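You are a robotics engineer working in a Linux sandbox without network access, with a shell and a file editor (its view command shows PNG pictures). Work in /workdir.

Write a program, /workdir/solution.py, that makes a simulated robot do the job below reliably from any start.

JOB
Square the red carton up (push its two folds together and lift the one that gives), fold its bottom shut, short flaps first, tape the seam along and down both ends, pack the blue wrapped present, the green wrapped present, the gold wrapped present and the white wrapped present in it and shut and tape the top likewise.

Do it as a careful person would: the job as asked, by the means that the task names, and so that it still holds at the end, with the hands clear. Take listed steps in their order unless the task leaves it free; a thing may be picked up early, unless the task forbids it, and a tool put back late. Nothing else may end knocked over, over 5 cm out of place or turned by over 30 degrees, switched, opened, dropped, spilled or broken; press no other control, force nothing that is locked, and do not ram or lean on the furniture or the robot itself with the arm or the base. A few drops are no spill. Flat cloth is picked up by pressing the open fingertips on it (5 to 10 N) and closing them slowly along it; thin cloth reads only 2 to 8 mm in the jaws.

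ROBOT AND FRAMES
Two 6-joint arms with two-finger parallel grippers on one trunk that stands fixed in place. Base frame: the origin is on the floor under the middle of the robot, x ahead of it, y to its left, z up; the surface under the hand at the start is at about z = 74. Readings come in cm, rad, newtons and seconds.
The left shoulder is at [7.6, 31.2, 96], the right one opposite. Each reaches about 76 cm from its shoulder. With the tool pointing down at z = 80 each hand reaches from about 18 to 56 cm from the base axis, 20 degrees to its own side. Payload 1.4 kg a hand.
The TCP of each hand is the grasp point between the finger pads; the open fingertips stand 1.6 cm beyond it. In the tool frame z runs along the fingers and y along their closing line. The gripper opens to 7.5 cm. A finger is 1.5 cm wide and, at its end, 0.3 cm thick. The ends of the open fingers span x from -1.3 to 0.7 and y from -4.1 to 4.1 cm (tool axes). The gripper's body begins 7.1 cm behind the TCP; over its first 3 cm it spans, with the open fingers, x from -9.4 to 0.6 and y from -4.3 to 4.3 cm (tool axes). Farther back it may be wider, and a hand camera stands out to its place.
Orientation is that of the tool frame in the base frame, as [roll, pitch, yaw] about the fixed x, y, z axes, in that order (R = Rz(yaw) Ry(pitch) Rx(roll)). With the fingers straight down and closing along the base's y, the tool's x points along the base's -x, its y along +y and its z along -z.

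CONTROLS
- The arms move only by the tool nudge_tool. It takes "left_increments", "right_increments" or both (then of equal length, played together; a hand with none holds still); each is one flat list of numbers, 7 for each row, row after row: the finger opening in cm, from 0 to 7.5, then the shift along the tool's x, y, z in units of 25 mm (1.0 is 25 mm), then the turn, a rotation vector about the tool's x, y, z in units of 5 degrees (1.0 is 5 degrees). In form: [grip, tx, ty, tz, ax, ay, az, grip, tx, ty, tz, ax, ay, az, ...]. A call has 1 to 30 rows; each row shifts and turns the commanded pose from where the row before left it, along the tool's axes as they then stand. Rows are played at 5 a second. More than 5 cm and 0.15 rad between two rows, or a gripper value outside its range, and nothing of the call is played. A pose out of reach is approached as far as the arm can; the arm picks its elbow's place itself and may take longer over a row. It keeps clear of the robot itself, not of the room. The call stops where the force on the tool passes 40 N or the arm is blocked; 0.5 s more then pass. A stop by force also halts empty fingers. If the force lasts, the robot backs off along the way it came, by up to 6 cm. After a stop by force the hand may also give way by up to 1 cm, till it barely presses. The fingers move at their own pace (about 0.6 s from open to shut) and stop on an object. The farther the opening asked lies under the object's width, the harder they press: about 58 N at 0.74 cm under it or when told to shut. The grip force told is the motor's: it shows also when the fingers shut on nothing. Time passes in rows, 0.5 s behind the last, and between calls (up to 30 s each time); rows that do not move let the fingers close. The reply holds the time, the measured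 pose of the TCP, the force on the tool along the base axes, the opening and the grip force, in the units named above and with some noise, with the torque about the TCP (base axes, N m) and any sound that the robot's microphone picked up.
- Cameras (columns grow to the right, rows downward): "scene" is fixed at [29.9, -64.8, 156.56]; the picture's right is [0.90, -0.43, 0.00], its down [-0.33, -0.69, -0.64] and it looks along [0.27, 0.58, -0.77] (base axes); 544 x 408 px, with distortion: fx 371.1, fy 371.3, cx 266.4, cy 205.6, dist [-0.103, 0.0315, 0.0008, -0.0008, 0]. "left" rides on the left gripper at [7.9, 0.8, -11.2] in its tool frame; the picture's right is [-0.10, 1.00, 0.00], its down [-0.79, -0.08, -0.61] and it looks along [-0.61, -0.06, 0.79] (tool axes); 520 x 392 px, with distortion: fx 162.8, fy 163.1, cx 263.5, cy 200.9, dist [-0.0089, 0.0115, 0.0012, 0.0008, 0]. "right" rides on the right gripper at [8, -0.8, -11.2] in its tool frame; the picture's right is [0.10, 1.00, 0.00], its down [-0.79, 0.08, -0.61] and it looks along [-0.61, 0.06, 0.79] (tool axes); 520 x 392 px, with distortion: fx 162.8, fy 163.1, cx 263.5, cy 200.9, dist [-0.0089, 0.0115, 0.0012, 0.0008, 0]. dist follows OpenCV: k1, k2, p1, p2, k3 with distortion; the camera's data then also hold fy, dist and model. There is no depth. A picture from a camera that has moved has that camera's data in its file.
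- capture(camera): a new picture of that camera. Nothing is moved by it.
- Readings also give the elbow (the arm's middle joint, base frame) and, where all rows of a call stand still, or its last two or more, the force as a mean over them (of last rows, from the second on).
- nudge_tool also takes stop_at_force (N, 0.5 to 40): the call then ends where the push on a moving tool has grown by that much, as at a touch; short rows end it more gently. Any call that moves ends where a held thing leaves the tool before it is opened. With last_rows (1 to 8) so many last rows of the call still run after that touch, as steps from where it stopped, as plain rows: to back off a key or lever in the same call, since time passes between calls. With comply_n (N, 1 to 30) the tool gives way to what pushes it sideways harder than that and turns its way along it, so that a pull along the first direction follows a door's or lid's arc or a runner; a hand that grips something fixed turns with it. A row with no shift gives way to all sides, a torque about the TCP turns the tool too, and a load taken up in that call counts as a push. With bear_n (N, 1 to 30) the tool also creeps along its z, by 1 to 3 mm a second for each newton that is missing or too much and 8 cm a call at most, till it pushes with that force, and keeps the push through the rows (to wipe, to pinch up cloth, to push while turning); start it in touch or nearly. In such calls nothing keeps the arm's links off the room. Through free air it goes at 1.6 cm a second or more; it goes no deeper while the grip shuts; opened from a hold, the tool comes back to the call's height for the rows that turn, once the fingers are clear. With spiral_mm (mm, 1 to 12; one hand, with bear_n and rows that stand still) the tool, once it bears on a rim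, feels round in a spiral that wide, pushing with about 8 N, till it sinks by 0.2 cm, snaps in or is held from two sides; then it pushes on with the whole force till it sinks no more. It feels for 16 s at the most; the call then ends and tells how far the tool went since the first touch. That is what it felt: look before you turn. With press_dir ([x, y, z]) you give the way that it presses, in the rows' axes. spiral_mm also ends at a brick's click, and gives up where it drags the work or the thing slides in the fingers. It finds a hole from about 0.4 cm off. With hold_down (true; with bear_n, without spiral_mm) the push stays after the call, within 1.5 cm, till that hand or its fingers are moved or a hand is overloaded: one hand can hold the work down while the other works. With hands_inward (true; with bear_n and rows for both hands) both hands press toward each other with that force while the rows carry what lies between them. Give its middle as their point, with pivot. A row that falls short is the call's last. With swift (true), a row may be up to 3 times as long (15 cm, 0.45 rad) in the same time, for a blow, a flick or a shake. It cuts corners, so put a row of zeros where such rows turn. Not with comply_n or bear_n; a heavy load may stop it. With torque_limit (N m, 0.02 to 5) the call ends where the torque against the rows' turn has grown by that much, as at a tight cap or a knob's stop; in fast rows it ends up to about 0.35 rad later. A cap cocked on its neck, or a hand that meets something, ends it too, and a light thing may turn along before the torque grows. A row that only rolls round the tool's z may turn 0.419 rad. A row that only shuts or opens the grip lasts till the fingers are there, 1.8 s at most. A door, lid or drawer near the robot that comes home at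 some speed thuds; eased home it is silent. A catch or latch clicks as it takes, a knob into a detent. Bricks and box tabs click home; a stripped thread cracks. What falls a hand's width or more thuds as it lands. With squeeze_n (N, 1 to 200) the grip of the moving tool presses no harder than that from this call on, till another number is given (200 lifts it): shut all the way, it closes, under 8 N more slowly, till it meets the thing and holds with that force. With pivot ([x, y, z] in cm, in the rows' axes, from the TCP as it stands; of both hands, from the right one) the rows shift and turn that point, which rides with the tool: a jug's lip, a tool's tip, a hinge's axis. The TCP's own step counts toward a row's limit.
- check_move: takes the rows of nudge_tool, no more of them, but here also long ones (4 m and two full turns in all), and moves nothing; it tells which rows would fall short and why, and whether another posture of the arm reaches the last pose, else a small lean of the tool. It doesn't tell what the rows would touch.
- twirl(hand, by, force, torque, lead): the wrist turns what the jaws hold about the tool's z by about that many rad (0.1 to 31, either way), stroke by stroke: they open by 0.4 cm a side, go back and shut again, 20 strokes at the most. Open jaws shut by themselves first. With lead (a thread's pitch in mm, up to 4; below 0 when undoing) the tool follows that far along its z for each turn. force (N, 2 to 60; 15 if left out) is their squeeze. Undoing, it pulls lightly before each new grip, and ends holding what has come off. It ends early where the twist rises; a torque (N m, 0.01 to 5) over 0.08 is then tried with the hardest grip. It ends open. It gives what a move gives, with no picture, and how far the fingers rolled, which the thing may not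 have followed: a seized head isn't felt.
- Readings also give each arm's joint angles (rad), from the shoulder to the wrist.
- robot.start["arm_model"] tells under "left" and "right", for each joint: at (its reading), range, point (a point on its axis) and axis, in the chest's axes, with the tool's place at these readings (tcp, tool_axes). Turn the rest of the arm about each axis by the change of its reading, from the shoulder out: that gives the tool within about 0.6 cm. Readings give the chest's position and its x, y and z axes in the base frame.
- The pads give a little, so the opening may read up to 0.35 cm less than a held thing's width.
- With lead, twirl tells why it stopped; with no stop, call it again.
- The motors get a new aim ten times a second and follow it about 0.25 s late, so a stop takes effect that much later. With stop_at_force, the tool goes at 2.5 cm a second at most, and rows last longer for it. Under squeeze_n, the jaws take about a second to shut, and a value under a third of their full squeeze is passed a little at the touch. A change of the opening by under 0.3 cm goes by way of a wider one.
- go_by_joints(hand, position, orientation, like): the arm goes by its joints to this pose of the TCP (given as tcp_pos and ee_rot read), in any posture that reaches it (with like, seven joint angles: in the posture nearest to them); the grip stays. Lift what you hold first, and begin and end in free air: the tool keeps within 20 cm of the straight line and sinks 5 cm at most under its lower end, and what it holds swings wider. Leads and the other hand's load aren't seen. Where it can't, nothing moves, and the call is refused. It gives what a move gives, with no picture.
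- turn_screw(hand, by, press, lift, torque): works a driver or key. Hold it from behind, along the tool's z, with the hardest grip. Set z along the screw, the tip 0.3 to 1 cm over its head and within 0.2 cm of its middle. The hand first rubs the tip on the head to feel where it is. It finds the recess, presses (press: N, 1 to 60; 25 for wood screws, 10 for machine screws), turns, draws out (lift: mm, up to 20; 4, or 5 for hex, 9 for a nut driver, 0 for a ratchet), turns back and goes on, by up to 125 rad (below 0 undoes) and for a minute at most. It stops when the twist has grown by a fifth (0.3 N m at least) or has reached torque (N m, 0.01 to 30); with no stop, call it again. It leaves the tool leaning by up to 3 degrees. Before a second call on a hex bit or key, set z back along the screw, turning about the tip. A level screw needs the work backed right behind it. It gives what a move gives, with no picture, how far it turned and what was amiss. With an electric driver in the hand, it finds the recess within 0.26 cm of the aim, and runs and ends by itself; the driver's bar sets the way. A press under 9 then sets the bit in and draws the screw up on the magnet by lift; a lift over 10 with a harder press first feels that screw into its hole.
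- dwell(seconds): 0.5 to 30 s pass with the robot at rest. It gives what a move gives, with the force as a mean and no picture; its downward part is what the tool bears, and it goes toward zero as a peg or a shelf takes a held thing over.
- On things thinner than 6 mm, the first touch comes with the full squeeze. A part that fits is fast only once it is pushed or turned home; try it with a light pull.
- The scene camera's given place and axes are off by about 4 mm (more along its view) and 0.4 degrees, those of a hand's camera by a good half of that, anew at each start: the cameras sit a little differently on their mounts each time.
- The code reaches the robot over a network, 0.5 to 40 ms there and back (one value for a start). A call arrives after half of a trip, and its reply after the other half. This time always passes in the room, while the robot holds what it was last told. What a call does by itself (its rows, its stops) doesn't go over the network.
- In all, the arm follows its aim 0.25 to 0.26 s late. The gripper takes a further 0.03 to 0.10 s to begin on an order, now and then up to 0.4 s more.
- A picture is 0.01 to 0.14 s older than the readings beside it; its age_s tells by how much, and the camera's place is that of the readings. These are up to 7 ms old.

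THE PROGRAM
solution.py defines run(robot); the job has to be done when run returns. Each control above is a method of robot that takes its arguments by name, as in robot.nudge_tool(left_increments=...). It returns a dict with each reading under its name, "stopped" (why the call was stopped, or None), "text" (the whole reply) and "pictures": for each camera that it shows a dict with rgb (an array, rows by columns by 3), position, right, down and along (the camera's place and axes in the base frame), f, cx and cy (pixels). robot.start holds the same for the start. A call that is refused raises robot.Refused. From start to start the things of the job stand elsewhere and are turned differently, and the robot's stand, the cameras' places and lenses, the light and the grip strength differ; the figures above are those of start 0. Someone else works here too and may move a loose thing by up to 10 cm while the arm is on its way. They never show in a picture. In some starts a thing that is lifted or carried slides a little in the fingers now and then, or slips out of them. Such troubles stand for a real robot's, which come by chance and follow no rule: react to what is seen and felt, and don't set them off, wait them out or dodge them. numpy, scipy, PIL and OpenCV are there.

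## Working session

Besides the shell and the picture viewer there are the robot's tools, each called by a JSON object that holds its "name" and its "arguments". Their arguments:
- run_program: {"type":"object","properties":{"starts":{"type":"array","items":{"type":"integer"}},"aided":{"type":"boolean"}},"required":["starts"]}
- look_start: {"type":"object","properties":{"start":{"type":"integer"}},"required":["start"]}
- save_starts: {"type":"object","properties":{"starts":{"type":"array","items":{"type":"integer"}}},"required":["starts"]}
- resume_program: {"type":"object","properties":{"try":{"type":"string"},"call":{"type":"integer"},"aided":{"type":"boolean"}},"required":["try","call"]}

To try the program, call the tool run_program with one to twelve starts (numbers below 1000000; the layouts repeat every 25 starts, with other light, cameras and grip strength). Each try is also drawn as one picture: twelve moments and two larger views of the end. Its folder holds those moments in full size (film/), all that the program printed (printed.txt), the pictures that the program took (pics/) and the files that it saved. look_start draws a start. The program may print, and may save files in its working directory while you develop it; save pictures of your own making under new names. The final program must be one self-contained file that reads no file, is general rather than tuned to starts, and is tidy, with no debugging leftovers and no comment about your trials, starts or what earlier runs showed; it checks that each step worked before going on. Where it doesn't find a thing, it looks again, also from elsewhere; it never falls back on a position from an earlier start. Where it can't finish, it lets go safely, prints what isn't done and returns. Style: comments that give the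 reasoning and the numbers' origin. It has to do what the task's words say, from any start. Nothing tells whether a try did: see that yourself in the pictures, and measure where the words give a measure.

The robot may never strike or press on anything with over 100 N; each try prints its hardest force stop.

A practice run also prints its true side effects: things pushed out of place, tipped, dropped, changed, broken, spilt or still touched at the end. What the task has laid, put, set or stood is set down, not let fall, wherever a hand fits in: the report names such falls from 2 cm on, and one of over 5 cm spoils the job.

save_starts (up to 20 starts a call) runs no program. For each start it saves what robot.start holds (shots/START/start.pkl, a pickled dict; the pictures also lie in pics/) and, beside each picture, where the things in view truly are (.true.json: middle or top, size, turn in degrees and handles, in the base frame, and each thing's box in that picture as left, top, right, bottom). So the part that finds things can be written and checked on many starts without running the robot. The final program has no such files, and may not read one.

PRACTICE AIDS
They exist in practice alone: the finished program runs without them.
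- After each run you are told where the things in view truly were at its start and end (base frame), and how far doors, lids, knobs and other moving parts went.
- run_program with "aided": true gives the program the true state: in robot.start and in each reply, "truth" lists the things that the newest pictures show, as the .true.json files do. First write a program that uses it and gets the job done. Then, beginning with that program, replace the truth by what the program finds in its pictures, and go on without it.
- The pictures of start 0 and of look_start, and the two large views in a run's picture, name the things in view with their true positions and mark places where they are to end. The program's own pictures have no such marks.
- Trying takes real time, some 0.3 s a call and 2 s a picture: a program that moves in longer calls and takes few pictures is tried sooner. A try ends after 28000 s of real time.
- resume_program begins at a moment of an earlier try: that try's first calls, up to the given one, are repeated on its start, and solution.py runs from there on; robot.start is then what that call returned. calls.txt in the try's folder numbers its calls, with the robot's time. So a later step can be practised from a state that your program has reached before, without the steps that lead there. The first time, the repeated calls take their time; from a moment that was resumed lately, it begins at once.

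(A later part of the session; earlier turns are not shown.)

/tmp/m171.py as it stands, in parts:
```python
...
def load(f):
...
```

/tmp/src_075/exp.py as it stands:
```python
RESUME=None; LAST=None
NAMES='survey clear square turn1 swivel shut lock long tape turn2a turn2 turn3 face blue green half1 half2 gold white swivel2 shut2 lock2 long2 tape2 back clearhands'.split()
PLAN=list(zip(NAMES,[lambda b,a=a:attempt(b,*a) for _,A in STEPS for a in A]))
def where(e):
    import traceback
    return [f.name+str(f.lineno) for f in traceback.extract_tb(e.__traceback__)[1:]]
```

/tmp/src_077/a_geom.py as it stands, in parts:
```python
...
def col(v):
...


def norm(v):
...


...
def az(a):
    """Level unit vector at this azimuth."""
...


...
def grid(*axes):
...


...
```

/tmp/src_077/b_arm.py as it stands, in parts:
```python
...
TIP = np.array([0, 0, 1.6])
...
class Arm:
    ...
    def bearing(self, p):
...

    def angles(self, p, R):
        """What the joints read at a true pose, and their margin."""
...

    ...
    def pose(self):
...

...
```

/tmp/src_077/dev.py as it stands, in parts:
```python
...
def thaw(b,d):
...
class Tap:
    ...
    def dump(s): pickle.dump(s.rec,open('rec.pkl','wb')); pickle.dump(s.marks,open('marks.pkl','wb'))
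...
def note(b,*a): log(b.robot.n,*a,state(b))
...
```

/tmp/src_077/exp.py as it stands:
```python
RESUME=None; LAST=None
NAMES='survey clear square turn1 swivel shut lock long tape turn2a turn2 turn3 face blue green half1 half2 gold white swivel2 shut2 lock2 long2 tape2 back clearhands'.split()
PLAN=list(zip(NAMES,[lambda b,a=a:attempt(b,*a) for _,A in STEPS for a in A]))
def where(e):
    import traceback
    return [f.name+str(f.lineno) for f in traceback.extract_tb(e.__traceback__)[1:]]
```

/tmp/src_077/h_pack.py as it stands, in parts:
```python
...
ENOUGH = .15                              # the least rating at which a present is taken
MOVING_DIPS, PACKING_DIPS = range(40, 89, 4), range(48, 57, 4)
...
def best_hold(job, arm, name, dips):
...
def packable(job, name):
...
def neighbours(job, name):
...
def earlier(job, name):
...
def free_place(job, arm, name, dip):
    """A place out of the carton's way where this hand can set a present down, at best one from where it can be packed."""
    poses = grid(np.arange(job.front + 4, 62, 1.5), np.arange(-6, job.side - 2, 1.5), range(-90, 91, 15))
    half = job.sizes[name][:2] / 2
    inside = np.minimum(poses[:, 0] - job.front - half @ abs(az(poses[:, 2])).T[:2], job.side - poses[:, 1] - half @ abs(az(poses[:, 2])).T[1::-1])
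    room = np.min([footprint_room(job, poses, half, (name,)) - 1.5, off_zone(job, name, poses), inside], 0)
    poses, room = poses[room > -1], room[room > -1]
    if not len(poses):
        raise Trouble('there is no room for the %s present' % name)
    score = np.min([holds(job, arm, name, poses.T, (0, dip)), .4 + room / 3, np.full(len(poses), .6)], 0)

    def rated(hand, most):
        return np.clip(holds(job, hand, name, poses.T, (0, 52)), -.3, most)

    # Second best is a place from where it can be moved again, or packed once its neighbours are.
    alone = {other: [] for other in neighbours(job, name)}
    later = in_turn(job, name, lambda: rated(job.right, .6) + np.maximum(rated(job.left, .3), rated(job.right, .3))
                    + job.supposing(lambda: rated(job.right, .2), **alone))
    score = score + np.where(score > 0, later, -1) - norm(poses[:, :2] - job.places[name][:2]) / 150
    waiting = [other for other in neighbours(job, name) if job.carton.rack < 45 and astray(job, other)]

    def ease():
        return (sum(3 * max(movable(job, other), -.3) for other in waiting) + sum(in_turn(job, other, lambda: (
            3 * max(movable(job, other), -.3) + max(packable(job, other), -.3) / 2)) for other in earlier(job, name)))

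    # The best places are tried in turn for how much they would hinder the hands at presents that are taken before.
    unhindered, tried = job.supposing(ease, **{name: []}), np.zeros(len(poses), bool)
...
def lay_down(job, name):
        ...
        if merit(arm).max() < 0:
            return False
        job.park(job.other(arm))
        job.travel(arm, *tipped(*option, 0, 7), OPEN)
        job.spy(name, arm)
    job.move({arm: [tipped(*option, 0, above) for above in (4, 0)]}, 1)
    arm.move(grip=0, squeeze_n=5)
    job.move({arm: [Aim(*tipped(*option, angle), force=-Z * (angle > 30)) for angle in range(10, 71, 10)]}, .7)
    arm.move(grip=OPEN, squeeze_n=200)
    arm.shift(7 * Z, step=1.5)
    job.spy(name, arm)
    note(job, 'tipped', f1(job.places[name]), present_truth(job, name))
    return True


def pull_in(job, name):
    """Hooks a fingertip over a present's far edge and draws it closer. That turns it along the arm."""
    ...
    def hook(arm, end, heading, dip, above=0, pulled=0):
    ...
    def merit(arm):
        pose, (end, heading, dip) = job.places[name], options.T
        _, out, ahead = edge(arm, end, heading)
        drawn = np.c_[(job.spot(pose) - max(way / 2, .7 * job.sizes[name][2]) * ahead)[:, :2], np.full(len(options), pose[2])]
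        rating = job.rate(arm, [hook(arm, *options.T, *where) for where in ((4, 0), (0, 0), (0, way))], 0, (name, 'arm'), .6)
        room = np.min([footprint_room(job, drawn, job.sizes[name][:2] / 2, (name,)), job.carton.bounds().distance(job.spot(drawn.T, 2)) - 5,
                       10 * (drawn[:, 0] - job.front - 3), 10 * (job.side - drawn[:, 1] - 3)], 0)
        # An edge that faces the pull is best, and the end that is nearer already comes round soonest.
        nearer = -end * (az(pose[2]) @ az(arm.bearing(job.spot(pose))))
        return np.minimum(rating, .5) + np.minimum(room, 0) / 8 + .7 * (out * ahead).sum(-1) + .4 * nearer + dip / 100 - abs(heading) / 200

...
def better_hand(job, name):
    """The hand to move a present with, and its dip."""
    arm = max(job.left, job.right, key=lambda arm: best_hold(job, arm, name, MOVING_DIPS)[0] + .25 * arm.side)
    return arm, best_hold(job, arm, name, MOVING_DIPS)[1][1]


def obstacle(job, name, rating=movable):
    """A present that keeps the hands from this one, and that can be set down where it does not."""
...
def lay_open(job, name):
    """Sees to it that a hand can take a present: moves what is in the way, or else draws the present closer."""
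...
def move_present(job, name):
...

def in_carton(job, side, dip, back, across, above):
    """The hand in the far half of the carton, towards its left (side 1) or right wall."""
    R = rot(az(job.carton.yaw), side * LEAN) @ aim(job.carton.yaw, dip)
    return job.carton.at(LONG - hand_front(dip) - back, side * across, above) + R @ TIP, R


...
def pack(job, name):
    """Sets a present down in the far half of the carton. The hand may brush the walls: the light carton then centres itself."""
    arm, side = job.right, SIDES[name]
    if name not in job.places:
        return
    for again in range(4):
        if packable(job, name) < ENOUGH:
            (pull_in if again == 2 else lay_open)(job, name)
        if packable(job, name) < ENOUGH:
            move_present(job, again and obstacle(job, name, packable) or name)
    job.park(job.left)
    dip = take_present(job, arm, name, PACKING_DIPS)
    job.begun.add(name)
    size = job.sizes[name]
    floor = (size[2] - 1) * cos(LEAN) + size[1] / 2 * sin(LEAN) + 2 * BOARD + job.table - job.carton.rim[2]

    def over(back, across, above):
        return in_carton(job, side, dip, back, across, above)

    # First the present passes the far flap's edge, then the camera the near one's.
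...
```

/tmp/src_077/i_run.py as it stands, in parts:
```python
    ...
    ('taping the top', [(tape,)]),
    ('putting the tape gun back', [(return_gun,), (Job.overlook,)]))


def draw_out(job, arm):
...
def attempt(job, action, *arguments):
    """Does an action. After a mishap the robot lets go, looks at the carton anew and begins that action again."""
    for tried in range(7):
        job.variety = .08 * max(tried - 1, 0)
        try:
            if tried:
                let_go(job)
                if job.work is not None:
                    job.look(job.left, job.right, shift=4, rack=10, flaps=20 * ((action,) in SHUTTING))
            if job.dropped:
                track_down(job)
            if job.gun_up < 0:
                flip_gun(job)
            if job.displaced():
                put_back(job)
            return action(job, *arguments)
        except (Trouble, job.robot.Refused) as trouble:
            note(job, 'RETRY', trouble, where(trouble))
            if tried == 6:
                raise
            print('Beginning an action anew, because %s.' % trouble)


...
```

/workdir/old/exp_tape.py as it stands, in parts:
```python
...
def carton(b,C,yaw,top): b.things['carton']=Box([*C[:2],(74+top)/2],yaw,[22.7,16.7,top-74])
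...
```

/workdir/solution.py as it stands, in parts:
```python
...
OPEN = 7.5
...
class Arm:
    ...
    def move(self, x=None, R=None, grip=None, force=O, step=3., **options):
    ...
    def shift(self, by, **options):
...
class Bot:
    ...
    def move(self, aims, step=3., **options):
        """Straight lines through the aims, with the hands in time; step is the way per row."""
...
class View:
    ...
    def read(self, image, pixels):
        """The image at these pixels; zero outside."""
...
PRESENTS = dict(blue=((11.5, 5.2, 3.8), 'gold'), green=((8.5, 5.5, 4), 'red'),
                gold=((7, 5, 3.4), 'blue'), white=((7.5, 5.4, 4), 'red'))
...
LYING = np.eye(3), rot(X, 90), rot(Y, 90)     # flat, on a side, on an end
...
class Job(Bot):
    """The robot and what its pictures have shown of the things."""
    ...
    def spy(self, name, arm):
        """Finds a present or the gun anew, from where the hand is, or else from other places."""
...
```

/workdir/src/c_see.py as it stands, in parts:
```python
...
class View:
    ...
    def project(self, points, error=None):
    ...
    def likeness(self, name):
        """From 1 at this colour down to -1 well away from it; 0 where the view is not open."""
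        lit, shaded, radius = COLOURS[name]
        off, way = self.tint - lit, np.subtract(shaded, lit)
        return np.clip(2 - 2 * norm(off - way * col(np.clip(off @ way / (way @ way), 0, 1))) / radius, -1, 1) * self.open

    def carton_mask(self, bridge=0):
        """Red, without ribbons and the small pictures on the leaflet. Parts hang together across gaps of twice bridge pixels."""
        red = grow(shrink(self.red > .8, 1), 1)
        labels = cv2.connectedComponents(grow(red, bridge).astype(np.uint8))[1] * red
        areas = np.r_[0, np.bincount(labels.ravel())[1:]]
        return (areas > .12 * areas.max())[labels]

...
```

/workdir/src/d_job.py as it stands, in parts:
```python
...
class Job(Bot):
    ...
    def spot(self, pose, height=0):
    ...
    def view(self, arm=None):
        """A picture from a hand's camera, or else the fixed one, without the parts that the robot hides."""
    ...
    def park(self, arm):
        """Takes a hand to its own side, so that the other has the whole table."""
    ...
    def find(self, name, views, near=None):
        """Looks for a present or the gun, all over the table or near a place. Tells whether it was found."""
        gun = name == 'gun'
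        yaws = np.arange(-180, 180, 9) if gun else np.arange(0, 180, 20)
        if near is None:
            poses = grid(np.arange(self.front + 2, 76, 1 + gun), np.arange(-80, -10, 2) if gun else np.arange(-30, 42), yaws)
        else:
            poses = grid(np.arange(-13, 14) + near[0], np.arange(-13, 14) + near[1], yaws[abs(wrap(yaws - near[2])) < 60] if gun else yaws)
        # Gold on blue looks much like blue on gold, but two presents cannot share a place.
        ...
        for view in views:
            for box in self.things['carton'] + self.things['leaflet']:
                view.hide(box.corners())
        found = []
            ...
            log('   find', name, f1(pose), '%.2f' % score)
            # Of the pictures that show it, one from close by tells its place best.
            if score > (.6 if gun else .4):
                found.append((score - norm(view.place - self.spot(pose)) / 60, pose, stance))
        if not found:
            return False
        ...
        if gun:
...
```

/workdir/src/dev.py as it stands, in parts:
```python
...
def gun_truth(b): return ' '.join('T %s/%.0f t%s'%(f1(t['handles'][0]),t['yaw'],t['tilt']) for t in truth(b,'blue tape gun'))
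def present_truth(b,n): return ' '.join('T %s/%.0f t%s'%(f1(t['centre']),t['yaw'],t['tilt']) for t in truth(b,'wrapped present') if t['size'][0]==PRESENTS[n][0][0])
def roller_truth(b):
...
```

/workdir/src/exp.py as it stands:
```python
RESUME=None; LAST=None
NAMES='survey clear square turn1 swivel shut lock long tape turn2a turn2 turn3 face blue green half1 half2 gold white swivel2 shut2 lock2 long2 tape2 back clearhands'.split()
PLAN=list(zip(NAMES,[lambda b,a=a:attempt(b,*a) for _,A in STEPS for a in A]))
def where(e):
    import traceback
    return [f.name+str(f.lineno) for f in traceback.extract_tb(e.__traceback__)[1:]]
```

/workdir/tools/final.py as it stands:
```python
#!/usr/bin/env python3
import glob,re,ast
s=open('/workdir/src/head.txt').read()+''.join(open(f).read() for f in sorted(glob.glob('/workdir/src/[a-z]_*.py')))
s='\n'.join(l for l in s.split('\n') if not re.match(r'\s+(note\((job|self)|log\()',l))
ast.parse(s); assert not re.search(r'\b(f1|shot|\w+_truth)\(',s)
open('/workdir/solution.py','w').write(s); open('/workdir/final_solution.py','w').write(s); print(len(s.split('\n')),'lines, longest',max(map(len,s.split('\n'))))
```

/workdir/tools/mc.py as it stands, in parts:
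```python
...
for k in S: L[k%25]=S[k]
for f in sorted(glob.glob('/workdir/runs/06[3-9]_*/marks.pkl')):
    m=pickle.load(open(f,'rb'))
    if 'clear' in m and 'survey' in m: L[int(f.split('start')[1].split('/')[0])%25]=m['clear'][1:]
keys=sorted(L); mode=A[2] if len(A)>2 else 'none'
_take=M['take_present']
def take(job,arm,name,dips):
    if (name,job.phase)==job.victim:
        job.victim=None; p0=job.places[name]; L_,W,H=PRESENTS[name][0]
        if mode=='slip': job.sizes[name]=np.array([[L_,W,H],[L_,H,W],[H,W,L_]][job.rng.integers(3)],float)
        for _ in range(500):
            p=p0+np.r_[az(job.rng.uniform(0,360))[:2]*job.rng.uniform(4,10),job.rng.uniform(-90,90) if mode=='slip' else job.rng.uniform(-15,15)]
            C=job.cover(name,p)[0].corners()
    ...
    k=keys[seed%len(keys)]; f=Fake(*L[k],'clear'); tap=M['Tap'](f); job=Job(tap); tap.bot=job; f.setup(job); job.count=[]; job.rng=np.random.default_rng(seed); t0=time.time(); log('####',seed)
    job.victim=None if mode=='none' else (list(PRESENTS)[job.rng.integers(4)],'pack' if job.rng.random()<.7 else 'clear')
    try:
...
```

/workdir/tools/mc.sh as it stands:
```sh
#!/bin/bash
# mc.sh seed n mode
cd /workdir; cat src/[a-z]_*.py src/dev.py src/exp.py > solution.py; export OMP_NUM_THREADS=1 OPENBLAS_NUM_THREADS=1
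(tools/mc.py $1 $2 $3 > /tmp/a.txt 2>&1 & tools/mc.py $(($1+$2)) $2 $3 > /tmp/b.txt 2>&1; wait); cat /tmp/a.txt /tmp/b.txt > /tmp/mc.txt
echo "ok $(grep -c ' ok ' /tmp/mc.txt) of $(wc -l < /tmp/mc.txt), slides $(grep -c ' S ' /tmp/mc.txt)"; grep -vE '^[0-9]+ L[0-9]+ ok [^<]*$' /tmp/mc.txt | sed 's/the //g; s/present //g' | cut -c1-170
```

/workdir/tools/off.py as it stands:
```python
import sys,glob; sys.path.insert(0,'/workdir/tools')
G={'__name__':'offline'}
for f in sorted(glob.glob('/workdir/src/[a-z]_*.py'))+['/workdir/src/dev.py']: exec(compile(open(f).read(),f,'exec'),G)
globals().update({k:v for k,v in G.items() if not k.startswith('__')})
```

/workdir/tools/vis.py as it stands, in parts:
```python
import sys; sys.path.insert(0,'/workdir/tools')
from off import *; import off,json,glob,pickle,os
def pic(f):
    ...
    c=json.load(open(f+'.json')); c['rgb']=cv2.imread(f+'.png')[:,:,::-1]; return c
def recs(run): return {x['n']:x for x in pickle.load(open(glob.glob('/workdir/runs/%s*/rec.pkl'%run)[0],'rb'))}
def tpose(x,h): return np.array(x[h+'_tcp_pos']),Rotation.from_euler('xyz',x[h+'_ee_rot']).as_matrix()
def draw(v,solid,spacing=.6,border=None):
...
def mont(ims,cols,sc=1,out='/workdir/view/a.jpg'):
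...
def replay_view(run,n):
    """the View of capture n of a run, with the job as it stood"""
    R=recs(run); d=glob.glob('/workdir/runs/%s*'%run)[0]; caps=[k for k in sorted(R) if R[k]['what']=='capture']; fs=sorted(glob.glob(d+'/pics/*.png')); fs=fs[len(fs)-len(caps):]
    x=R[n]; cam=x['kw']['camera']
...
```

```bash
cd /workdir; python3 - <<'E'
s=open('tools/mc.py').read()
s=s.replace("glob.glob('/workdir/runs/06[3-9]_*/marks.pkl')","glob.glob('/workdir/runs/06[3-9]_*/marks.pkl')+glob.glob('/workdir/runs/07[2-9]_*/marks.pkl')")
s=s.replace("keys=sorted(L);","keys=sorted(L)\nif os.environ.get('NARROW'): keys=[k for k in keys if L[k][0]['job']['side']<float(os.environ['NARROW'])]\nif os.environ.get('SHOW'): print([(k,round(L[k][0]['job']['side']),round(L[k][0]['job']['front'])) for k in keys])\n_sd=Job.set_down\ndef sd(job,arm,pose,x,R):\n    name=arm.taken[0]; _sd(job,arm,pose,x,R); job.note(name,pose+job.rng.normal(0,[.7,.5,3]))\nJob.set_down=sd\n").replace("\n mode=A[2]","\nmode=A[2]")
s=s.replace("job.victim=None if mode","job.side+=job.rng.normal(0,.5); [job.note(n,job.places[n]+job.rng.normal(0,[.5,.5,2])) for n in PRESENTS]\n    job.victim=None if mode")
open('tools/mc.py','w').write(s)
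E
cat src/[a-z]_*.py src/dev.py src/exp.py > solution.py; SHOW=1 tools/mc.py 0 0; time NARROW=19 timeout 400 tools/mc.sh 0 20 move
```

```text
[(0, 30, 31), (1, 24, 25), (2, 19, 25), (3, 15, 29), (4, 29, 29), (5, 14, 30), (6, 24, 29), (7, 24, 19), (8, 25, 24), (9, 34, 25), (10, 30, 34), (11, 24, 29), (12, 24, 20), (13, 24, 30), (14, 24, 35), (15, 29, 29), (16, 25, 31), (17, 24, 34), (18, 19, 34), (19, 14, 20), (20, 15, 25), (21, 29, 25), (22, 25, 30), (23, 29, 25), (24, 19, 25)]
ok 35 of 40, slides 4
8 L18 FAIL go b | b b P <blue cannot be reached> P P P P P P <blue cannot be reached> P P P P P P <blue cannot be reached> 5s
14 L18 FAIL go b | b b P b b <blue cannot be reached> b b P b b <blue cannot be reached> b b P b b <blue cannot be reached> 7s
22 L20 ok go b | b b P b b <blue cannot be reached> b b P b b <blue cannot be reached> b b P b b b gr go ! w w 15s
32 L18 FAIL b go go | b b P b b <blue cannot be reached> P P P P P P b b P b b <blue cannot be reached> b b P b ! 9s
34 L20 FAIL go ! b | b b P b b <blue cannot be reached> b b P b b <blue cannot be reached> b b P b b <blue cannot be reached> 11s
38 L18 FAIL go b | ! b b P b b <blue cannot be reached> b b P b b <blue cannot be reached> 5s
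real	2m3.495s
user	3m33.915s
sys	0m7.671s
```

```bash
cd /workdir; python3 - <<'E'
def sub(f,a,b):
    s=open(f).read(); assert s.count(a)==1,(f,a,s.count(a)); open(f,'w').write(s.replace(a,b))
f='src/h_pack.py'
sub(f,"""    poses = grid(np.arange(job.front + 4, 62, 1.5), np.arange(-6, job.side - 2, 1.5), range(-90, 91, 15))
""","""    # Once the packing has begun, the hands no longer need the table to the right of the carton.
    across = np.r_[np.arange(-46, -32, 1.5) if arm is job.right and job.carton.rack > 45 else [], np.arange(-6, job.side - 2, 1.5)]
    poses = grid(np.arange(job.front + 4, 62, 1.5), across, range(-90, 91, 15))
""")
sub(f,'''    """The hand to move a present with, and its dip."""
    arm = max(job.left, job.right, key=lambda arm: best_hold(job, arm, name, MOVING_DIPS)[0] + .25 * arm.side)
''','''    """The hand to move a present with, and its dip. One that hinders the packing is best taken past the carton, by the right hand."""
    leftwards = -.42 if job.carton.rack > 45 and earlier(job, name) else .25
    arm = max(job.left, job.right, key=lambda arm: best_hold(job, arm, name, MOVING_DIPS)[0] + leftwards * arm.side)
''')
sub(f,"""    for again in range(4):
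        if packable(job, name) < ENOUGH:
            (pull_in if again == 2 else lay_open)(job, name)
        if packable(job, name) < ENOUGH:
            move_present(job, again and obstacle(job, name, packable) or name)
    job.park(job.left)
""","""    bring_near(job, name)
    job.park(job.left)
""")
sub(f,'''def in_carton(job, side''','''def bring_near(job, name):
    """Sees to it that the right hand can take a present as it has to for packing: moves it, or else its neighbours."""
    for again in range(7):
        if packable(job, name) < ENOUGH:
            lay_open(job, name)
        if packable(job, name) >= ENOUGH:
            return
        other = again and obstacle(job, name, packable)
        crowd = [one for one in neighbours(job, name) if job.places[one][1] > job.work[1] and packable(job, one) >= ENOUGH]
        if not other and again % 2 and crowd:
            other = min(crowd, key=lambda one: norm(job.places[one][:2] - job.places[name][:2]))
        if not other and again == 4:
            with contextlib.suppress(Trouble):
                pull_in(job, name)
        else:
            move_present(job, other or name)


def in_carton(job, side''')
sub(f,"""        # An edge that faces the pull is best, and the end that is nearer already comes round soonest.
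        nearer = -end * (az(pose[2]) @ az(arm.bearing(job.spot(pose))))
        return np.minimum(rating, .5) + np.minimum(room, 0) / 8 + .7""","""        x, R = hook(arm, *options.T, 4)
        rating = np.minimum(rating, .5) + 30 * np.minimum(arm.angles(x - R @ TIP, R)[1] + .03, 0)
        # An edge that faces the pull is best, and the end that is nearer already comes round soonest.
        nearer = -end * (az(pose[2]) @ az(arm.bearing(job.spot(pose))))
        return rating + np.minimum(room, 0) / 8 + .7""")
f='src/d_job.py'
sub(f,"np.arange(-80, -10, 2) if gun else np.arange(-30, 42), yaws)","np.arange(-80, -10, 2) if gun else np.arange(-52, 42), yaws)")
E
time NARROW=19 timeout 500 tools/mc.sh 0 20 move; grep -E "^(8|14|22|32|34|38) " /tmp/mc.txt
```

```text
ok 39 of 40, slides 4
32 L18 ok b go go | b b b b P P P P P P P P P P P P P b b <blue cannot be reached> b b b b P b ! b b gr gr go go w w 14s
38 L18 FAIL go b | ! b go b go P go b <blue cannot be reached> b go b go P go b <blue cannot be reached> 13s
8 L18 ok go b | b go b b ! gr gr go w w 8s
14 L18 ok go b | b ! b go w w b gr go w 8s
22 L20 ok go b | b go b b gr go ! w 7s
32 L18 ok b go go | b b b b P P P P P P P P P P P P P b b <the blue present cannot be reached> b b b b P b ! b b gr gr go go w w 14s
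34 L20 ok go ! b | b go b b gr go w w 7s
38 L18 FAIL go b | ! b go b go P go b <the blue present cannot be reached> b go b go P go b <the blue present cannot be reached> 13s
real	2m9.965s
user	3m45.757s
sys	0m4.516s
```

```bash
cd /workdir; cat > /tmp/gold.py <<'E'
import sys; sys.path.insert(0,'/workdir/tools')
from vis import *
ims=[]
for run,ns in (('078_start167',(78,111,130)),('078_start164',(421,))):
    R=recs(run)
    for n in ns:
        k=max(k for k in R if k<=n and R[k]['what']=='capture'); j,v=replay_view(run,k)
        T=[t for t in R[k]['truth'] if t['name']=='wrapped present' and t['size'][0]==7][0]
        c=v.project(np.array(T['centre'])).astype(int); sl=np.s_[max(c[1]-45,0):c[1]+45,max(c[0]-45,0):c[0]+45]
        L=lambda n:cv2.cvtColor(((v.likeness(n)[sl]+1)*127).astype(np.uint8),cv2.COLOR_GRAY2BGR)
        ims+= [v.rgb[sl][...,::-1].astype(np.uint8),L('gold'),L('blue')]
        print(run,k,T['centre'],j.places['gold'])
mont(ims,6,2.4)
E
python3 /tmp/gold.py
```

```text
078_start167 78 [61.1, -7.4, 75.7] [60.94 -6.92 27.2 ]
078_start167 111 [59.4, -7.9, 75.7] [58.97 -7.27 29.55]
078_start167 130 [54.9, -3.7, 75.7] [54.19 -3.54 24.65]
078_start164 421 [56.9, 15.8, 75.7] [57.42 15.85 12.4 ]
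```

View /workdir/view/a.jpg

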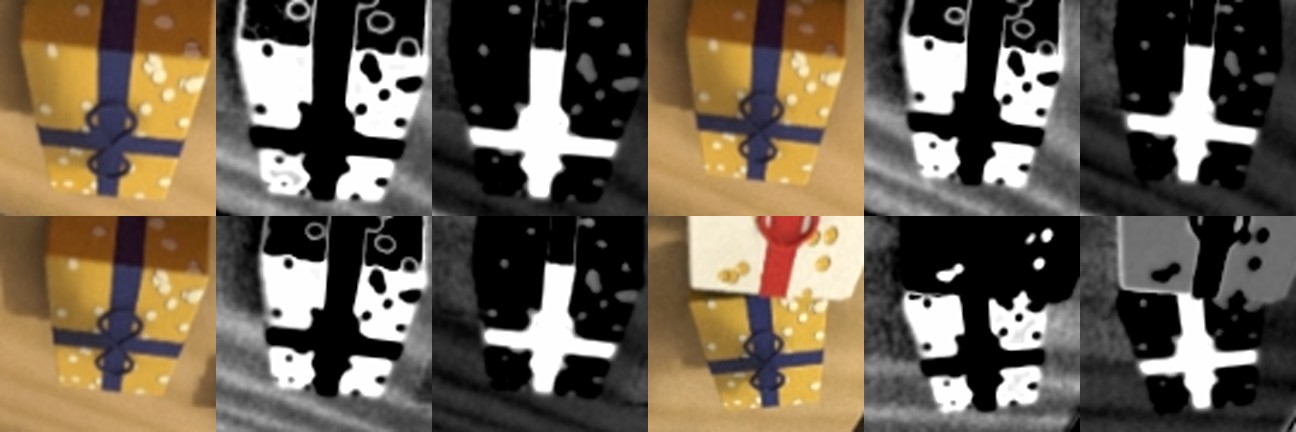

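```bash
cd /workdir; cat > /tmp/spy.py <<'E'
import sys; sys.path.insert(0,'/workdir/tools')
from vis import *
# single hand captures next to a present, with truth
out=[]
for run in sys.argv[1:]:
    R=recs(run); d=glob.glob('/workdir/runs/%s*'%run)[0]; caps=[k for k in sorted(R) if R[k]['what']=='capture']; fs=sorted(glob.glob(d+'/pics/*.png')); fs=fs[len(fs)-len(caps):]
    for k in caps:
        x=R[k]; cam=x['kw']['camera']
        if cam=='scene' or R.get(k-1,{}).get('what')=='capture' or not x['job']['job']['places'] or x['job']['arms'][cam]['taken']: continue
        p=np.array(x[cam+'_tcp_pos']); P={n:v for n,v in x['job']['job']['places'].items() if n in PRESENTS}
        if not P or p[2]>92: continue
        name=min(P,key=lambda n:norm(P[n][:2]-p[:2]))
        T=[t for t in x.get('truth',[]) if t['name']=='wrapped present' and sorted(t['size'])[-1]==PRESENTS[name][0][0]]
        if norm(P[name][:2]-p[:2])>9 or not T: continue
        out.append((run,k,x,fs[caps.index(k)],name,T[0]))
pickle.dump(out,open('/tmp/spies.pkl','wb')); print(len(out))
E
cat > /tmp/spy2.py <<'E'
import sys; sys.path.insert(0,'/workdir/tools')
from vis import *
res=[]
for run,k,x,f,name,T in pickle.load(open('/tmp/spies.pkl','rb'))[int(sys.argv[1])::2]:
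    cam=x['kw']['camera']
    class P:
        start=x; n=0; last=x
        def capture(s,camera): return {**x,'pictures':{camera:pic(f)}}
    j=Job(P()); thaw(j,x['job']); j.tumbled.add(name); L=[]; off.G['log']=lambda *a:L.append(a[-1])
    ok=j.find(name,[j.view(getattr(j,cam))],j.places[name])
    print(run[-3:],k,name,'e%.1f'%norm(j.places[name][:2]-T['centre'][:2]) if ok else 'NONE','' if abs(j.sizes[name][2]/2+74-T['centre'][2])<.35 else 'STANCE',*L,flush=True)
E
python3 /tmp/spy.py 078_start167 078_start164 078_start170 072_start142 072_start138 072_start143; export OMP_NUM_THREADS=1 OPENBLAS_NUM_THREADS=1
both(){ python3 /tmp/spy2.py 0 > /tmp/s0.txt & python3 /tmp/spy2.py 1 > /tmp/s1.txt; wait; cat /tmp/s0.txt /tmp/s1.txt > $1; }
both /tmp/old.txt
python3 - <<'E'
def sub(f,a,b):
    s=open(f).read(); assert s.count(a)==1,(f,a,s.count(a)); open(f,'w').write(s.replace(a,b))
sub('src/c_see.py',"""        return np.clip(2 - 2 * norm(off - way * col(np.clip(off @ way / (way @ way), 0, 1))) / radius, -1, 1) * self.open
""","""        # The red light that the carton throws back turns gold orange and blue purple, so such pixels do not count against them.
        least = -1. * (self.red < .65) if name in ('gold', 'blue') else -1
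        return np.clip(2 - 2 * norm(off - way * col(np.clip(off @ way / (way @ way), 0, 1))) / radius, least, 1) * self.open
""")
sub('src/d_job.py',"""                found.append((score - norm(view.place - self.spot(pose)) / 60, pose, stance))
""","""                as_before = name in self.sizes and (abs(stance @ PRESENTS[name][0]) - self.sizes[name])[2] ** 2 < .01
                found.append((score - norm(view.place - self.spot(pose)) / 60 + .1 * as_before, pose, stance))
""")
sub('src/d_job.py',"""            # Of the pictures that show it, one from close by tells its place best.
""","""            # Of the pictures that show it, one from close by tells its place best. In doubt a present lies the same way up as before.
""")
E
both /tmp/new.txt; paste /tmp/old.txt <(cut -d' ' -f4- /tmp/new.txt) | awk '{print}' | grep -E "STANCE|NONE|e[2-9]\.|e1\.[5-9]|e[0-9][0-9]"; for f in old new; do echo $f $(wc -l < /tmp/$f.txt) stance $(grep -c STANCE /tmp/$f.txt) none $(grep -c NONE /tmp/$f.txt); done
```

```text
119
167 61 gold e2.1 STANCE 0.25 0.41 0.37	e0.9  0.40 0.41 0.38
167 78 gold e1.2 STANCE 0.39 0.45 0.52	e1.2 STANCE 0.39 0.45 0.52
167 94 gold e2.1 STANCE 0.25 0.40 0.35	e2.1 STANCE 0.25 0.40 0.35
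167 111 gold e0.6 STANCE 0.40 0.39 0.48	e1.0  0.54 0.39 0.48
167 149 gold e1.9  0.73 0.34 0.37	e1.9  0.73 0.34 0.37
164 27 gold NONE  0.37 0.35 0.26	e1.2  0.47 0.35 0.26
164 421 gold e1.7 STANCE 0.39 0.40 0.47	e0.3  0.44 0.40 0.47
142 50 gold e4.1 STANCE 0.44 0.47 0.26	e5.7  0.44 0.47 0.26
142 70 gold e1.3 STANCE 0.45 0.47 0.55	e0.1  0.47 0.47 0.55
138 332 blue e2.7  0.89 0.47 0.29	e2.7  0.89 0.47 0.29
138 523 gold e1.9 STANCE 0.39 0.71 0.66	e0.6  0.39 0.71 0.66
167 50 gold e3.4 STANCE 0.43 0.45 0.30	e5.1  0.43 0.45 0.30
167 72 gold NONE  0.20 0.29 0.35	NONE  0.20 0.29 0.35
167 105 gold NONE  0.21 0.25 0.22	e0.8  0.45 0.25 0.22
167 130 gold e0.4 STANCE 0.33 0.36 0.43	e1.4  0.46 0.36 0.43
164 367 green NONE  0.00 0.00 0.00	NONE  0.00 0.00 0.00
164 491 white e1.6  0.65 0.32 0.28	e1.6  0.65 0.32 0.28
142 61 gold e3.2 STANCE 0.27 0.43 0.38	e3.2 STANCE 0.27 0.43 0.40
142 73 gold e0.2  0.52 0.45 0.52	e1.5 STANCE 0.50 0.45 0.52
142 89 gold NONE  0.01 0.01 0.01	NONE  0.01 0.01 0.01
138 542 gold NONE STANCE 0.02 0.05 0.00	NONE STANCE 0.02 0.05 0.00
143 465 green NONE  0.00 0.00 0.00	NONE  0.00 0.00 0.00
old 119 stance 12 none 7
new 119 stance 5 none 5
```

```bash
cd /workdir; python3 - <<'E'
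def sub(f,a,b):
    s=open(f).read(); assert s.count(a)==1,(f,a,s.count(a)); open(f,'w').write(s.replace(a,b))
sub('src/d_job.py',"""            # Of the pictures that show it, one from close by tells its place best. In doubt a present lies the same way up as before.
            if score > (.6 if gun else .4):
                as_before = name in self.sizes and (abs(stance @ PRESENTS[name][0]) - self.sizes[name])[2] ** 2 < .01
                found.append((score - norm(view.place - self.spot(pose)) / 60 + .1 * as_before, pose, stance))
""","""            # In doubt, a present that may have tumbled lies the same way up as before.
            if name in self.tumbled and not gun:
                score += .12 * np.allclose(abs(stance @ PRESENTS[name][0]), self.sizes[name])
            # Of the pictures that show it, one from close by tells its place best.
            if score > (.6 if gun else .4):
                found.append((score - norm(view.place - self.spot(pose)) / 60, pose, stance))
""")
E
cat src/[a-z]_*.py src/dev.py src/exp.py > solution.py; export OMP_NUM_THREADS=1 OPENBLAS_NUM_THREADS=1 NARROW=19; tools/mc.py 38 1 move & tools/mc.py 32 1 move; wait; grep -vE "DRY|pick (hover|hold)" /tmp/mc38/log.txt | cut -c1-200 | head -36; echo; grep -vE "DRY|pick (hover|hold)" /tmp/mc32/log.txt | cut -c1-120 | head -30; grep places /tmp/mc38/log.txt
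```

```text
38 L18 FAIL go b | ! b go b go P go b <the blue present cannot be reached> b go b go P go b <the blue present cannot be reached> 14s
32 L18 ok b go go | b b b b P P P P P P P P P P P P P b b <the blue present cannot be reached> b b b b P b ! b b gr gr go go w w 15s
#### 38
6 took gold gap 5.00 59.6,1.0,3.9  
   pick place gold 1.54 1.10 [51.54  7.5   0.  ] 13
18 took blue gap 5.20 46.7,0.4,168.2  
   pick place blue -0.28 -0.30 [51.54 16.5   0.  ] 3
moved blue [57.15 18.27 -7.22] [11.5  5.2  3.8]
RETRY moved
40 took blue gap 5.20 51.8,16.0,-1.0  
   pick place blue -0.18 -0.30 [51.54 16.5   0.  ] 3
52 took gold gap 5.00 51.2,6.6,-4.3  
   pick place gold 1.65 1.10 [51.54  6.    0.  ] 14
64 took blue gap 5.20 51.4,17.2,-7.3  
   pick place blue -0.16 -0.30 [51.54 15.   30.  ] 3
76 took gold gap 5.00 51.5,6.0,-0.5  
   pick place gold 1.54 1.07 [ 53.04   4.5  -15.  ] 13
   pick hook left 1.43 [ 0. 20. 66.]
88 pulled 51.1,14.9,31.8  
94 took gold gap 5.00 52.0,4.4,-16.5  
   pick place gold 1.55 1.07 [ 53.04   4.5  -15.  ] 13
106 took blue gap 5.20 51.1,14.9,31.8  
   pick place blue -0.14 -0.30 [51.54 15.   30.  ] 4
RETRY the blue present cannot be reached
124 took blue gap 5.20 51.3,15.5,30.0  
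   pick place blue -0.14 -0.30 [51.54 15.   30.  ] 4
136 took gold gap 5.00 52.9,4.5,-20.0  
   pick place gold 1.64 1.10 [51.54  6.    0.  ] 14
148 took blue gap 5.20 50.7,15.7,30.1  
   pick place blue -0.15 -0.30 [51.54 15.   30.  ] 3
160 took gold gap 5.00 50.7,5.8,5.1  
   pick place gold 1.49 1.10 [53.04  6.    0.  ] 11
   pick hook left 1.43 [ 0. 20. 66.]
172 pulled 50.9,14.7,33.6  
178 took gold gap 5.00 53.4,5.4,1.6  
   pick place gold 1.55 1.07 [ 53.04   4.5  -15.  ] 13
190 took blue gap 5.20 50.9,14.7,33.6  
   pick place blue -0.15 -0.30 [51.54 15.   30.  ] 3

#### 32
6 took blue gap 5.20 47.0,0.3,167.8  
   pick place blue 0.27 0.18 [50.04 10.5  75.  ] 8
18 took gold gap 5.00 59.4,-0.0,-0.8  
   pick place gold -0.01 -0.30 [60.54  3.    0.  ] 10
30 took gold gap 5.00 60.1,2.4,3.8  
   pick place gold 0.29 -0.30 [ 60.54   1.5  -15.  ] 11
46 took blue gap 5.20 50.4,10.4,75.5  
   pick place blue 0.30 -0.30 [ 50.04  10.5  -75.  ] 13
58 took blue gap 5.20 50.9,10.8,-76.7  
   pick place blue 0.29 -0.30 [ 50.04  10.5  -75.  ] 13
70 took blue gap 5.20 52.0,10.9,-72.2  
   pick place blue 0.29 -0.30 [ 50.04  10.5  -75.  ] 13
82 took blue gap 5.20 49.7,10.4,-73.2  
   pick place blue 0.30 -0.30 [ 50.04  10.5  -75.  ] 13
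   pick hook left 1.81 [-1.  0. 66.]
94 pulled 48.4,10.6,-63.0  
   pick hook left 1.70 [-1.  0. 66.]
100 pulled 48.4,10.6,-63.0  
   pick hook left 1.70 [-1.  0. 66.]
106 pulled 48.4,10.6,-63.0  
   pick hook left 1.70 [-1.  0. 66.]
112 pulled 48.4,10.6,-63.0  
   pick hook left 1.70 [-1.  0. 66.]
118 pulled 48.4,10.6,-63.0  
   pick hook left 1.70 [-1.  0. 66.]
124 pulled 48.4,10.6,-63.0  
   pick hook left 1.70 [-1.  0. 66.]
130 pulled 48.4,10.6,-63.0  
   pick hook left 1.70 [-1.  0. 66.]
places {'leaflet': array([ 76.3 , -37.97,   0.65]), 'gun': array([ 44.46, -58.72,   6.1 ]), 'blue': array([50.76, 15.99, 32.23]), 'green': array([ 42.2 ,  11.68, 101.18]), 'gold': array([ 51.06,   4.25, -18.01]), 'white': array([60.48, 12.1 , 38.33])} [ 44.03 -13.67  15.07]
```

```bash
cd /workdir; python3 - <<'E'
def sub(f,a,b):
    s=open(f).read(); assert s.count(a)==1,(f,a,s.count(a)); open(f,'w').write(s.replace(a,b))
f='src/h_pack.py'
sub(f,"""    score = score + np.where(score > 0, later, -1) -""","""    past = (poses[:, 1] < job.work[1]) * len(earlier(job, name))        # there it hinders none of those that go first
    score = score + np.where(score > 0, later + .6 * past, -1) -""")
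sub(f,"""        crowd = [one for one in neighbours(job, name) if job.places[one][1] > job.work[1] and packable(job, one) >= ENOUGH]
        if not other and again % 2 and crowd:
            other = min(crowd, key=lambda one: norm(job.places[one][:2] - job.places[name][:2]))
""","""        if not other and again % 2:
            crowd = [one for one in neighbours(job, name)
                     if job.places[one][1] > job.work[1] and best_hold(job, job.right, one, MOVING_DIPS)[0] >= ENOUGH]
            other = min(crowd, key=lambda one: norm(job.places[one][:2] - job.places[name][:2]), default=None)
""")
E
sed -i 's/len(earlier(job, name))        #/bool(earlier(job, name))        #/' src/h_pack.py
time NARROW=19 timeout 400 tools/mc.sh 0 20 move; grep -E "^(8|14|22|32|34|38) " /tmp/mc.txt | cut -c1-150
```

```text
ok 40 of 40, slides 4
32 L18 ok b go go | b b b b P P P P P P P P P P P P P b b <blue cannot be reached> b b b b P b ! b b gr gr go go w w 13s
8 L18 ok go b | b go b ! b b gr gr go w w 8s
14 L18 ok go b | b ! b go w w b gr go w 8s
22 L20 ok go b | b go b b gr go ! w 6s
32 L18 ok b go go | b b b b P P P P P P P P P P P P P b b <the blue present cannot be reached> b b b b P b ! b b gr gr go go w w 13s
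34 L20 ok go ! b | b go b b gr go w w 7s
38 L18 ok go b | ! b go b b gr go w w 6s
real	1m49.635s
user	3m15.898s
sys	0m3.870s
```

```bash
cd /workdir; python3 - <<'E'
def sub(f,a,b):
    s=open(f).read(); assert s.count(a)==1,(f,a,s.count(a)); open(f,'w').write(s.replace(a,b))
f='src/i_run.py'
sub(f,"""    for tried in range(7):
        job.variety = .08 * max(tried - 1, 0)
""","""    for tried in range(TRIES):
        job.variety = .08 * np.clip(tried - 1, 0, 5)
""")
sub(f,"if tried == 6:","if tried == TRIES - 1:")
sub(f,"""    ('putting the tape gun back', [(return_gun,), (Job.overlook,)]))
""","""    ('putting the tape gun back', [(return_gun,), (Job.overlook,)]))
TRIES = 10                                # for each action: one fall may cost three or four of them
""")
E
unset NARROW; time timeout 330 tools/mc.sh 100 25 slip; timeout 200 tools/low.sh 100 101 2>&1 | tail -12 | cut -c1-200
```

```text
ok 40 of 50, slides 5
109 L9 FAIL | b b gr gr go go ! <white cannot be reached> <white cannot be reached> 7s
112 L12 FAIL P | b gr go ! <white cannot be reached> <white cannot be reached> 5s
119 L19 FAIL go b | b ! <green cannot be reached> <green cannot be reached> 4s
125 L0 FAIL P | b b ! <green cannot be reached> <green cannot be reached> 4s
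128 L3 FAIL b | b ! <green cannot be reached> <green cannot be reached> 3s
132 L7 FAIL go b | b gr go ! <white cannot be reached> <white cannot be reached> 5s
135 L10 FAIL | b b gr gr go go ! <white cannot be reached> <white cannot be reached> 5s
139 L14 FAIL P | b ! <green cannot be reached> <green cannot be reached> 3s
143 L18 FAIL go b | S b b ! <green cannot be reached> <green cannot be reached> 5s
149 L24 FAIL w go b | b gr go ! <white cannot be reached> <white cannot be reached> 6s
100 dry ok sim 845 cpu 22.5
101 dry ok sim 790 cpu 22.1

100: HOOK left 1.82; HOOK left 1.86; [blue>1.65] [green>1.70] [gold>1.67] [white>1.61]
101: [blue>1.69] [white>1.60] [gold>1.69]
real	2m21.507s
user	4m11.137s
sys	0m5.984s
```

```bash
cd /workdir; for s in 109 112 119 125 128 132 135 139 143 149; do awk -v s="#### $s" '$0==s{p=1;next} /^####/{p=0} p' /tmp/mc100/log.txt /tmp/mc125/log.txt | grep -E "^moved|pick (tip|hook)" | tail -n +1 | awk '/^moved/{q=1} q' | head -3 | tr '\n' ' ' | cut -c1-190; echo; done
```

```text
moved white [ 52.49  15.7  -50.98] [4.  5.4 7.5]    pick tip left 0.60 [ 0. 36.  1.]    pick tip left 0.60 [ 0. 36.  1.] 

moved white [41.   19.92 86.61] [4.  5.4 7.5]    pick tip left 0.60 [180.  60.   1.]    pick tip left 0.60 [180.  60.   1.] 

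moved green [ 31.51   4.28 218.96] [4.  5.5 8.5]    pick tip left 0.60 [180.  36.   1.]    pick tip left 0.60 [180.  36.   1.] 

moved green [ 43.21  18.15 174.8 ] [4.  5.5 8.5]    pick tip left 0.60 [180.  36.   1.]    pick tip left 0.60 [180.  36.   1.] 

moved green [ 45.58   7.41 160.09] [4.  5.5 8.5]    pick tip left 0.60 [180.  36.   1.]    pick tip left 0.60 [180.  36.   1.] 

moved white [ 49.79  19.88 -40.11] [4.  5.4 7.5]    pick tip left 0.60 [ 0. 36.  1.]    pick tip left 0.60 [ 0. 36.  1.] 

moved white [64.27 18.42 74.47] [4.  5.4 7.5]    pick tip left 0.37 [270.  60.  -1.]    pick tip left 0.37 [270.  60.  -1.] 

moved green [ 42.48   9.26 184.22] [4.  5.5 8.5]    pick tip left 0.40 [90. 56. -1.]    pick tip left 0.40 [90. 56. -1.] 

moved green [40.89  1.88 88.55] [4.  5.5 8.5]    pick tip left 0.41 [180.  60.  -1.]    pick tip left 0.41 [180.  60.  -1.] 

moved white [ 57.23  14.7  103.44] [4.  5.4 7.5]    pick tip left 0.40 [270.  60.  -1.]    pick tip left 0.40 [270.  60.  -1.] 
```

```bash
cd /workdir; python3 - <<'E'
def sub(f,a,b):
    s=open(f).read(); assert s.count(a)==1,(f,a,s.count(a)); open(f,'w').write(s.replace(a,b))
sub('src/h_pack.py',"""    arm.move(grip=OPEN, squeeze_n=200)
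    arm.shift(7 * Z, step=1.5)
    job.spy(name, arm)
""","""    arm.move(grip=OPEN, squeeze_n=200)
    arm.shift(7 * Z, step=1.5)
    job.sizes[name] = abs(LYING[int(option[0] % 180 > 0)] @ PRESENTS[name][0])
    job.spy(name, arm)
""")
E
cat src/[a-z]_*.py src/dev.py src/exp.py > solution.py; OMP_NUM_THREADS=1 timeout 100 tools/mc.py 109 1 slip; python3 tools/final.py; mkdir -p /tmp/src_079; cp src/* /tmp/src_079/ 2>/dev/null; cp solution.py /tmp/sol_079.py; diff /tmp/sol_077.py solution.py | grep '^>' | cut -c1-175
```

```text
109 L9 ok | b b gr gr go go ! w w 8s
2544 lines, longest 168
>         # The red light that the carton throws back turns gold orange and blue purple, so such pixels do not count against them.
>         least = -1. * (self.red < .65) if name in ('gold', 'blue') else -1
>         return np.clip(2 - 2 * norm(off - way * col(np.clip(off @ way / (way @ way), 0, 1))) / radius, least, 1) * self.open
>     # Narrow slits between the boards do not show. Nor does a board that is seen edge on: its cut edge and the blur take 9 pixels.
>     wide = ~hits(solid, place, view.rays(pixels[seen] + 4 * normals)) & hits(solid, place, view.rays(pixels[seen] - 9 * normals))
>         # Deep shade may hide a part of the outline for good, so less will do once an action has failed twice.
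>         if share < least * (.8 if self.variety else 1):
>             poses = grid(np.arange(self.front + 2, 76, 1 + gun), np.arange(-80, -10, 2) if gun else np.arange(-52, 42), yaws)
>             # In doubt, a present that may have tumbled lies the same way up as before.
>             if name in self.tumbled and not gun:
>                 score += .12 * np.allclose(abs(stance @ PRESENTS[name][0]), self.sizes[name])
>     # Once the packing has begun, the hands no longer need the table to the right of the carton.
>     across = np.r_[np.arange(-46, -32, 1.5) if arm is job.right and job.carton.rack > 45 else [], np.arange(-6, job.side - 2, 1.5)]
>     poses = grid(np.arange(job.front + 4, 62, 1.5), across, range(-90, 91, 15))
>     past = (poses[:, 1] < job.work[1]) * bool(earlier(job, name))        # there it hinders none of those that go first
>     score = score + np.where(score > 0, later + .6 * past, -1) - norm(poses[:, :2] - job.places[name][:2]) / 150
>     job.sizes[name] = abs(LYING[int(option[0] % 180 > 0)] @ PRESENTS[name][0])
>         x, R = hook(arm, *options.T, 4)
>         rating = np.minimum(rating, .5) + 30 * np.minimum(arm.angles(x - R @ TIP, R)[1] + .03, 0)
>         return rating + np.minimum(room, 0) / 8 + .7 * (out * ahead).sum(-1) + .4 * nearer + dip / 100 - abs(heading) / 200
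>     """The hand to move a present with, and its dip. One that hinders the packing is best taken past the carton, by the right hand."""
>     leftwards = -.42 if job.carton.rack > 45 and earlier(job, name) else .25
>     arm = max(job.left, job.right, key=lambda arm: best_hold(job, arm, name, MOVING_DIPS)[0] + leftwards * arm.side)
> def bring_near(job, name):
>     """Sees to it that the right hand can take a present as it has to for packing: moves it, or else its neighbours."""
>     for again in range(7):
>         if packable(job, name) < ENOUGH:
>             lay_open(job, name)
>         if packable(job, name) >= ENOUGH:
>             return
>         other = again and obstacle(job, name, packable)
>         if not other and again % 2:
>             crowd = [one for one in neighbours(job, name)
>                      if job.places[one][1] > job.work[1] and best_hold(job, job.right, one, MOVING_DIPS)[0] >= ENOUGH]
>             other = min(crowd, key=lambda one: norm(job.places[one][:2] - job.places[name][:2]), default=None)
>         if not other and again == 4:
>             with contextlib.suppress(Trouble):
>                 pull_in(job, name)
>         else:
>             move_present(job, other or name)
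> 
> 
>     bring_near(job, name)
> TRIES = 10                                # for each action: one fall may cost three or four of them
>     for tried in range(TRIES):
>         job.variety = .08 * np.clip(tried - 1, 0, 5)
>             if tried == TRIES - 1:
```

```bash
cd /workdir; python3 - <<'E'
def sub(f,a,b):
    s=open(f).read(); assert s.count(a)==1,(f,a,s.count(a)); open(f,'w').write(s.replace(a,b))
f='src/d_job.py'
sub(f,"""            poses = grid(np.arange(self.front + 2, 76, 1 + gun), np.arange(-80, -10, 2) if gun else np.arange(-52, 42), yaws)
""","""            across = np.arange(-80, -10, 2) if gun else np.arange(-52 if name in self.places else -30, 42)
            poses = grid(np.arange(self.front + 2, 76, 1 + gun), across, yaws)
""")
sub(f,"""            for box in self.things['carton'] + self.things['leaflet']:
""","""            for box in self.things['carton'] + self.things['leaflet'] + ([] if gun else self.things.get('gun', [])):
""")
E
export OMP_NUM_THREADS=1 OPENBLAS_NUM_THREADS=1; python3 /tmp/spy2.py 0 > /tmp/s0.txt & python3 /tmp/spy2.py 1 > /tmp/s1.txt; wait; cat /tmp/s0.txt /tmp/s1.txt | grep -E "STANCE|NONE|e[2-9]\.|e[0-9][0-9]"; python3 tools/final.py; cp src/* /tmp/src_079/ 2>/dev/null; cp solution.py /tmp/sol_079.py; md5sum solution.py
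```

```text
167 94 gold e2.1 STANCE 0.25 0.40 0.35
142 50 gold e5.7  0.44 0.47 0.26
138 332 blue e2.7  0.89 0.47 0.29
167 50 gold e5.1  0.43 0.45 0.30
167 72 gold NONE  0.20 0.29 0.35
164 367 green NONE  0.00 0.00 0.00
142 61 gold e3.2 STANCE 0.27 0.43 0.40
142 73 gold e1.5 STANCE 0.50 0.45 0.52
142 89 gold NONE  0.01 0.01 0.01
138 542 gold NONE STANCE 0.02 0.05 0.00
143 465 green NONE  0.00 0.00 0.00
2545 lines, longest 168
9aed4c2d8409b74172b427ef60484257  solution.py
```

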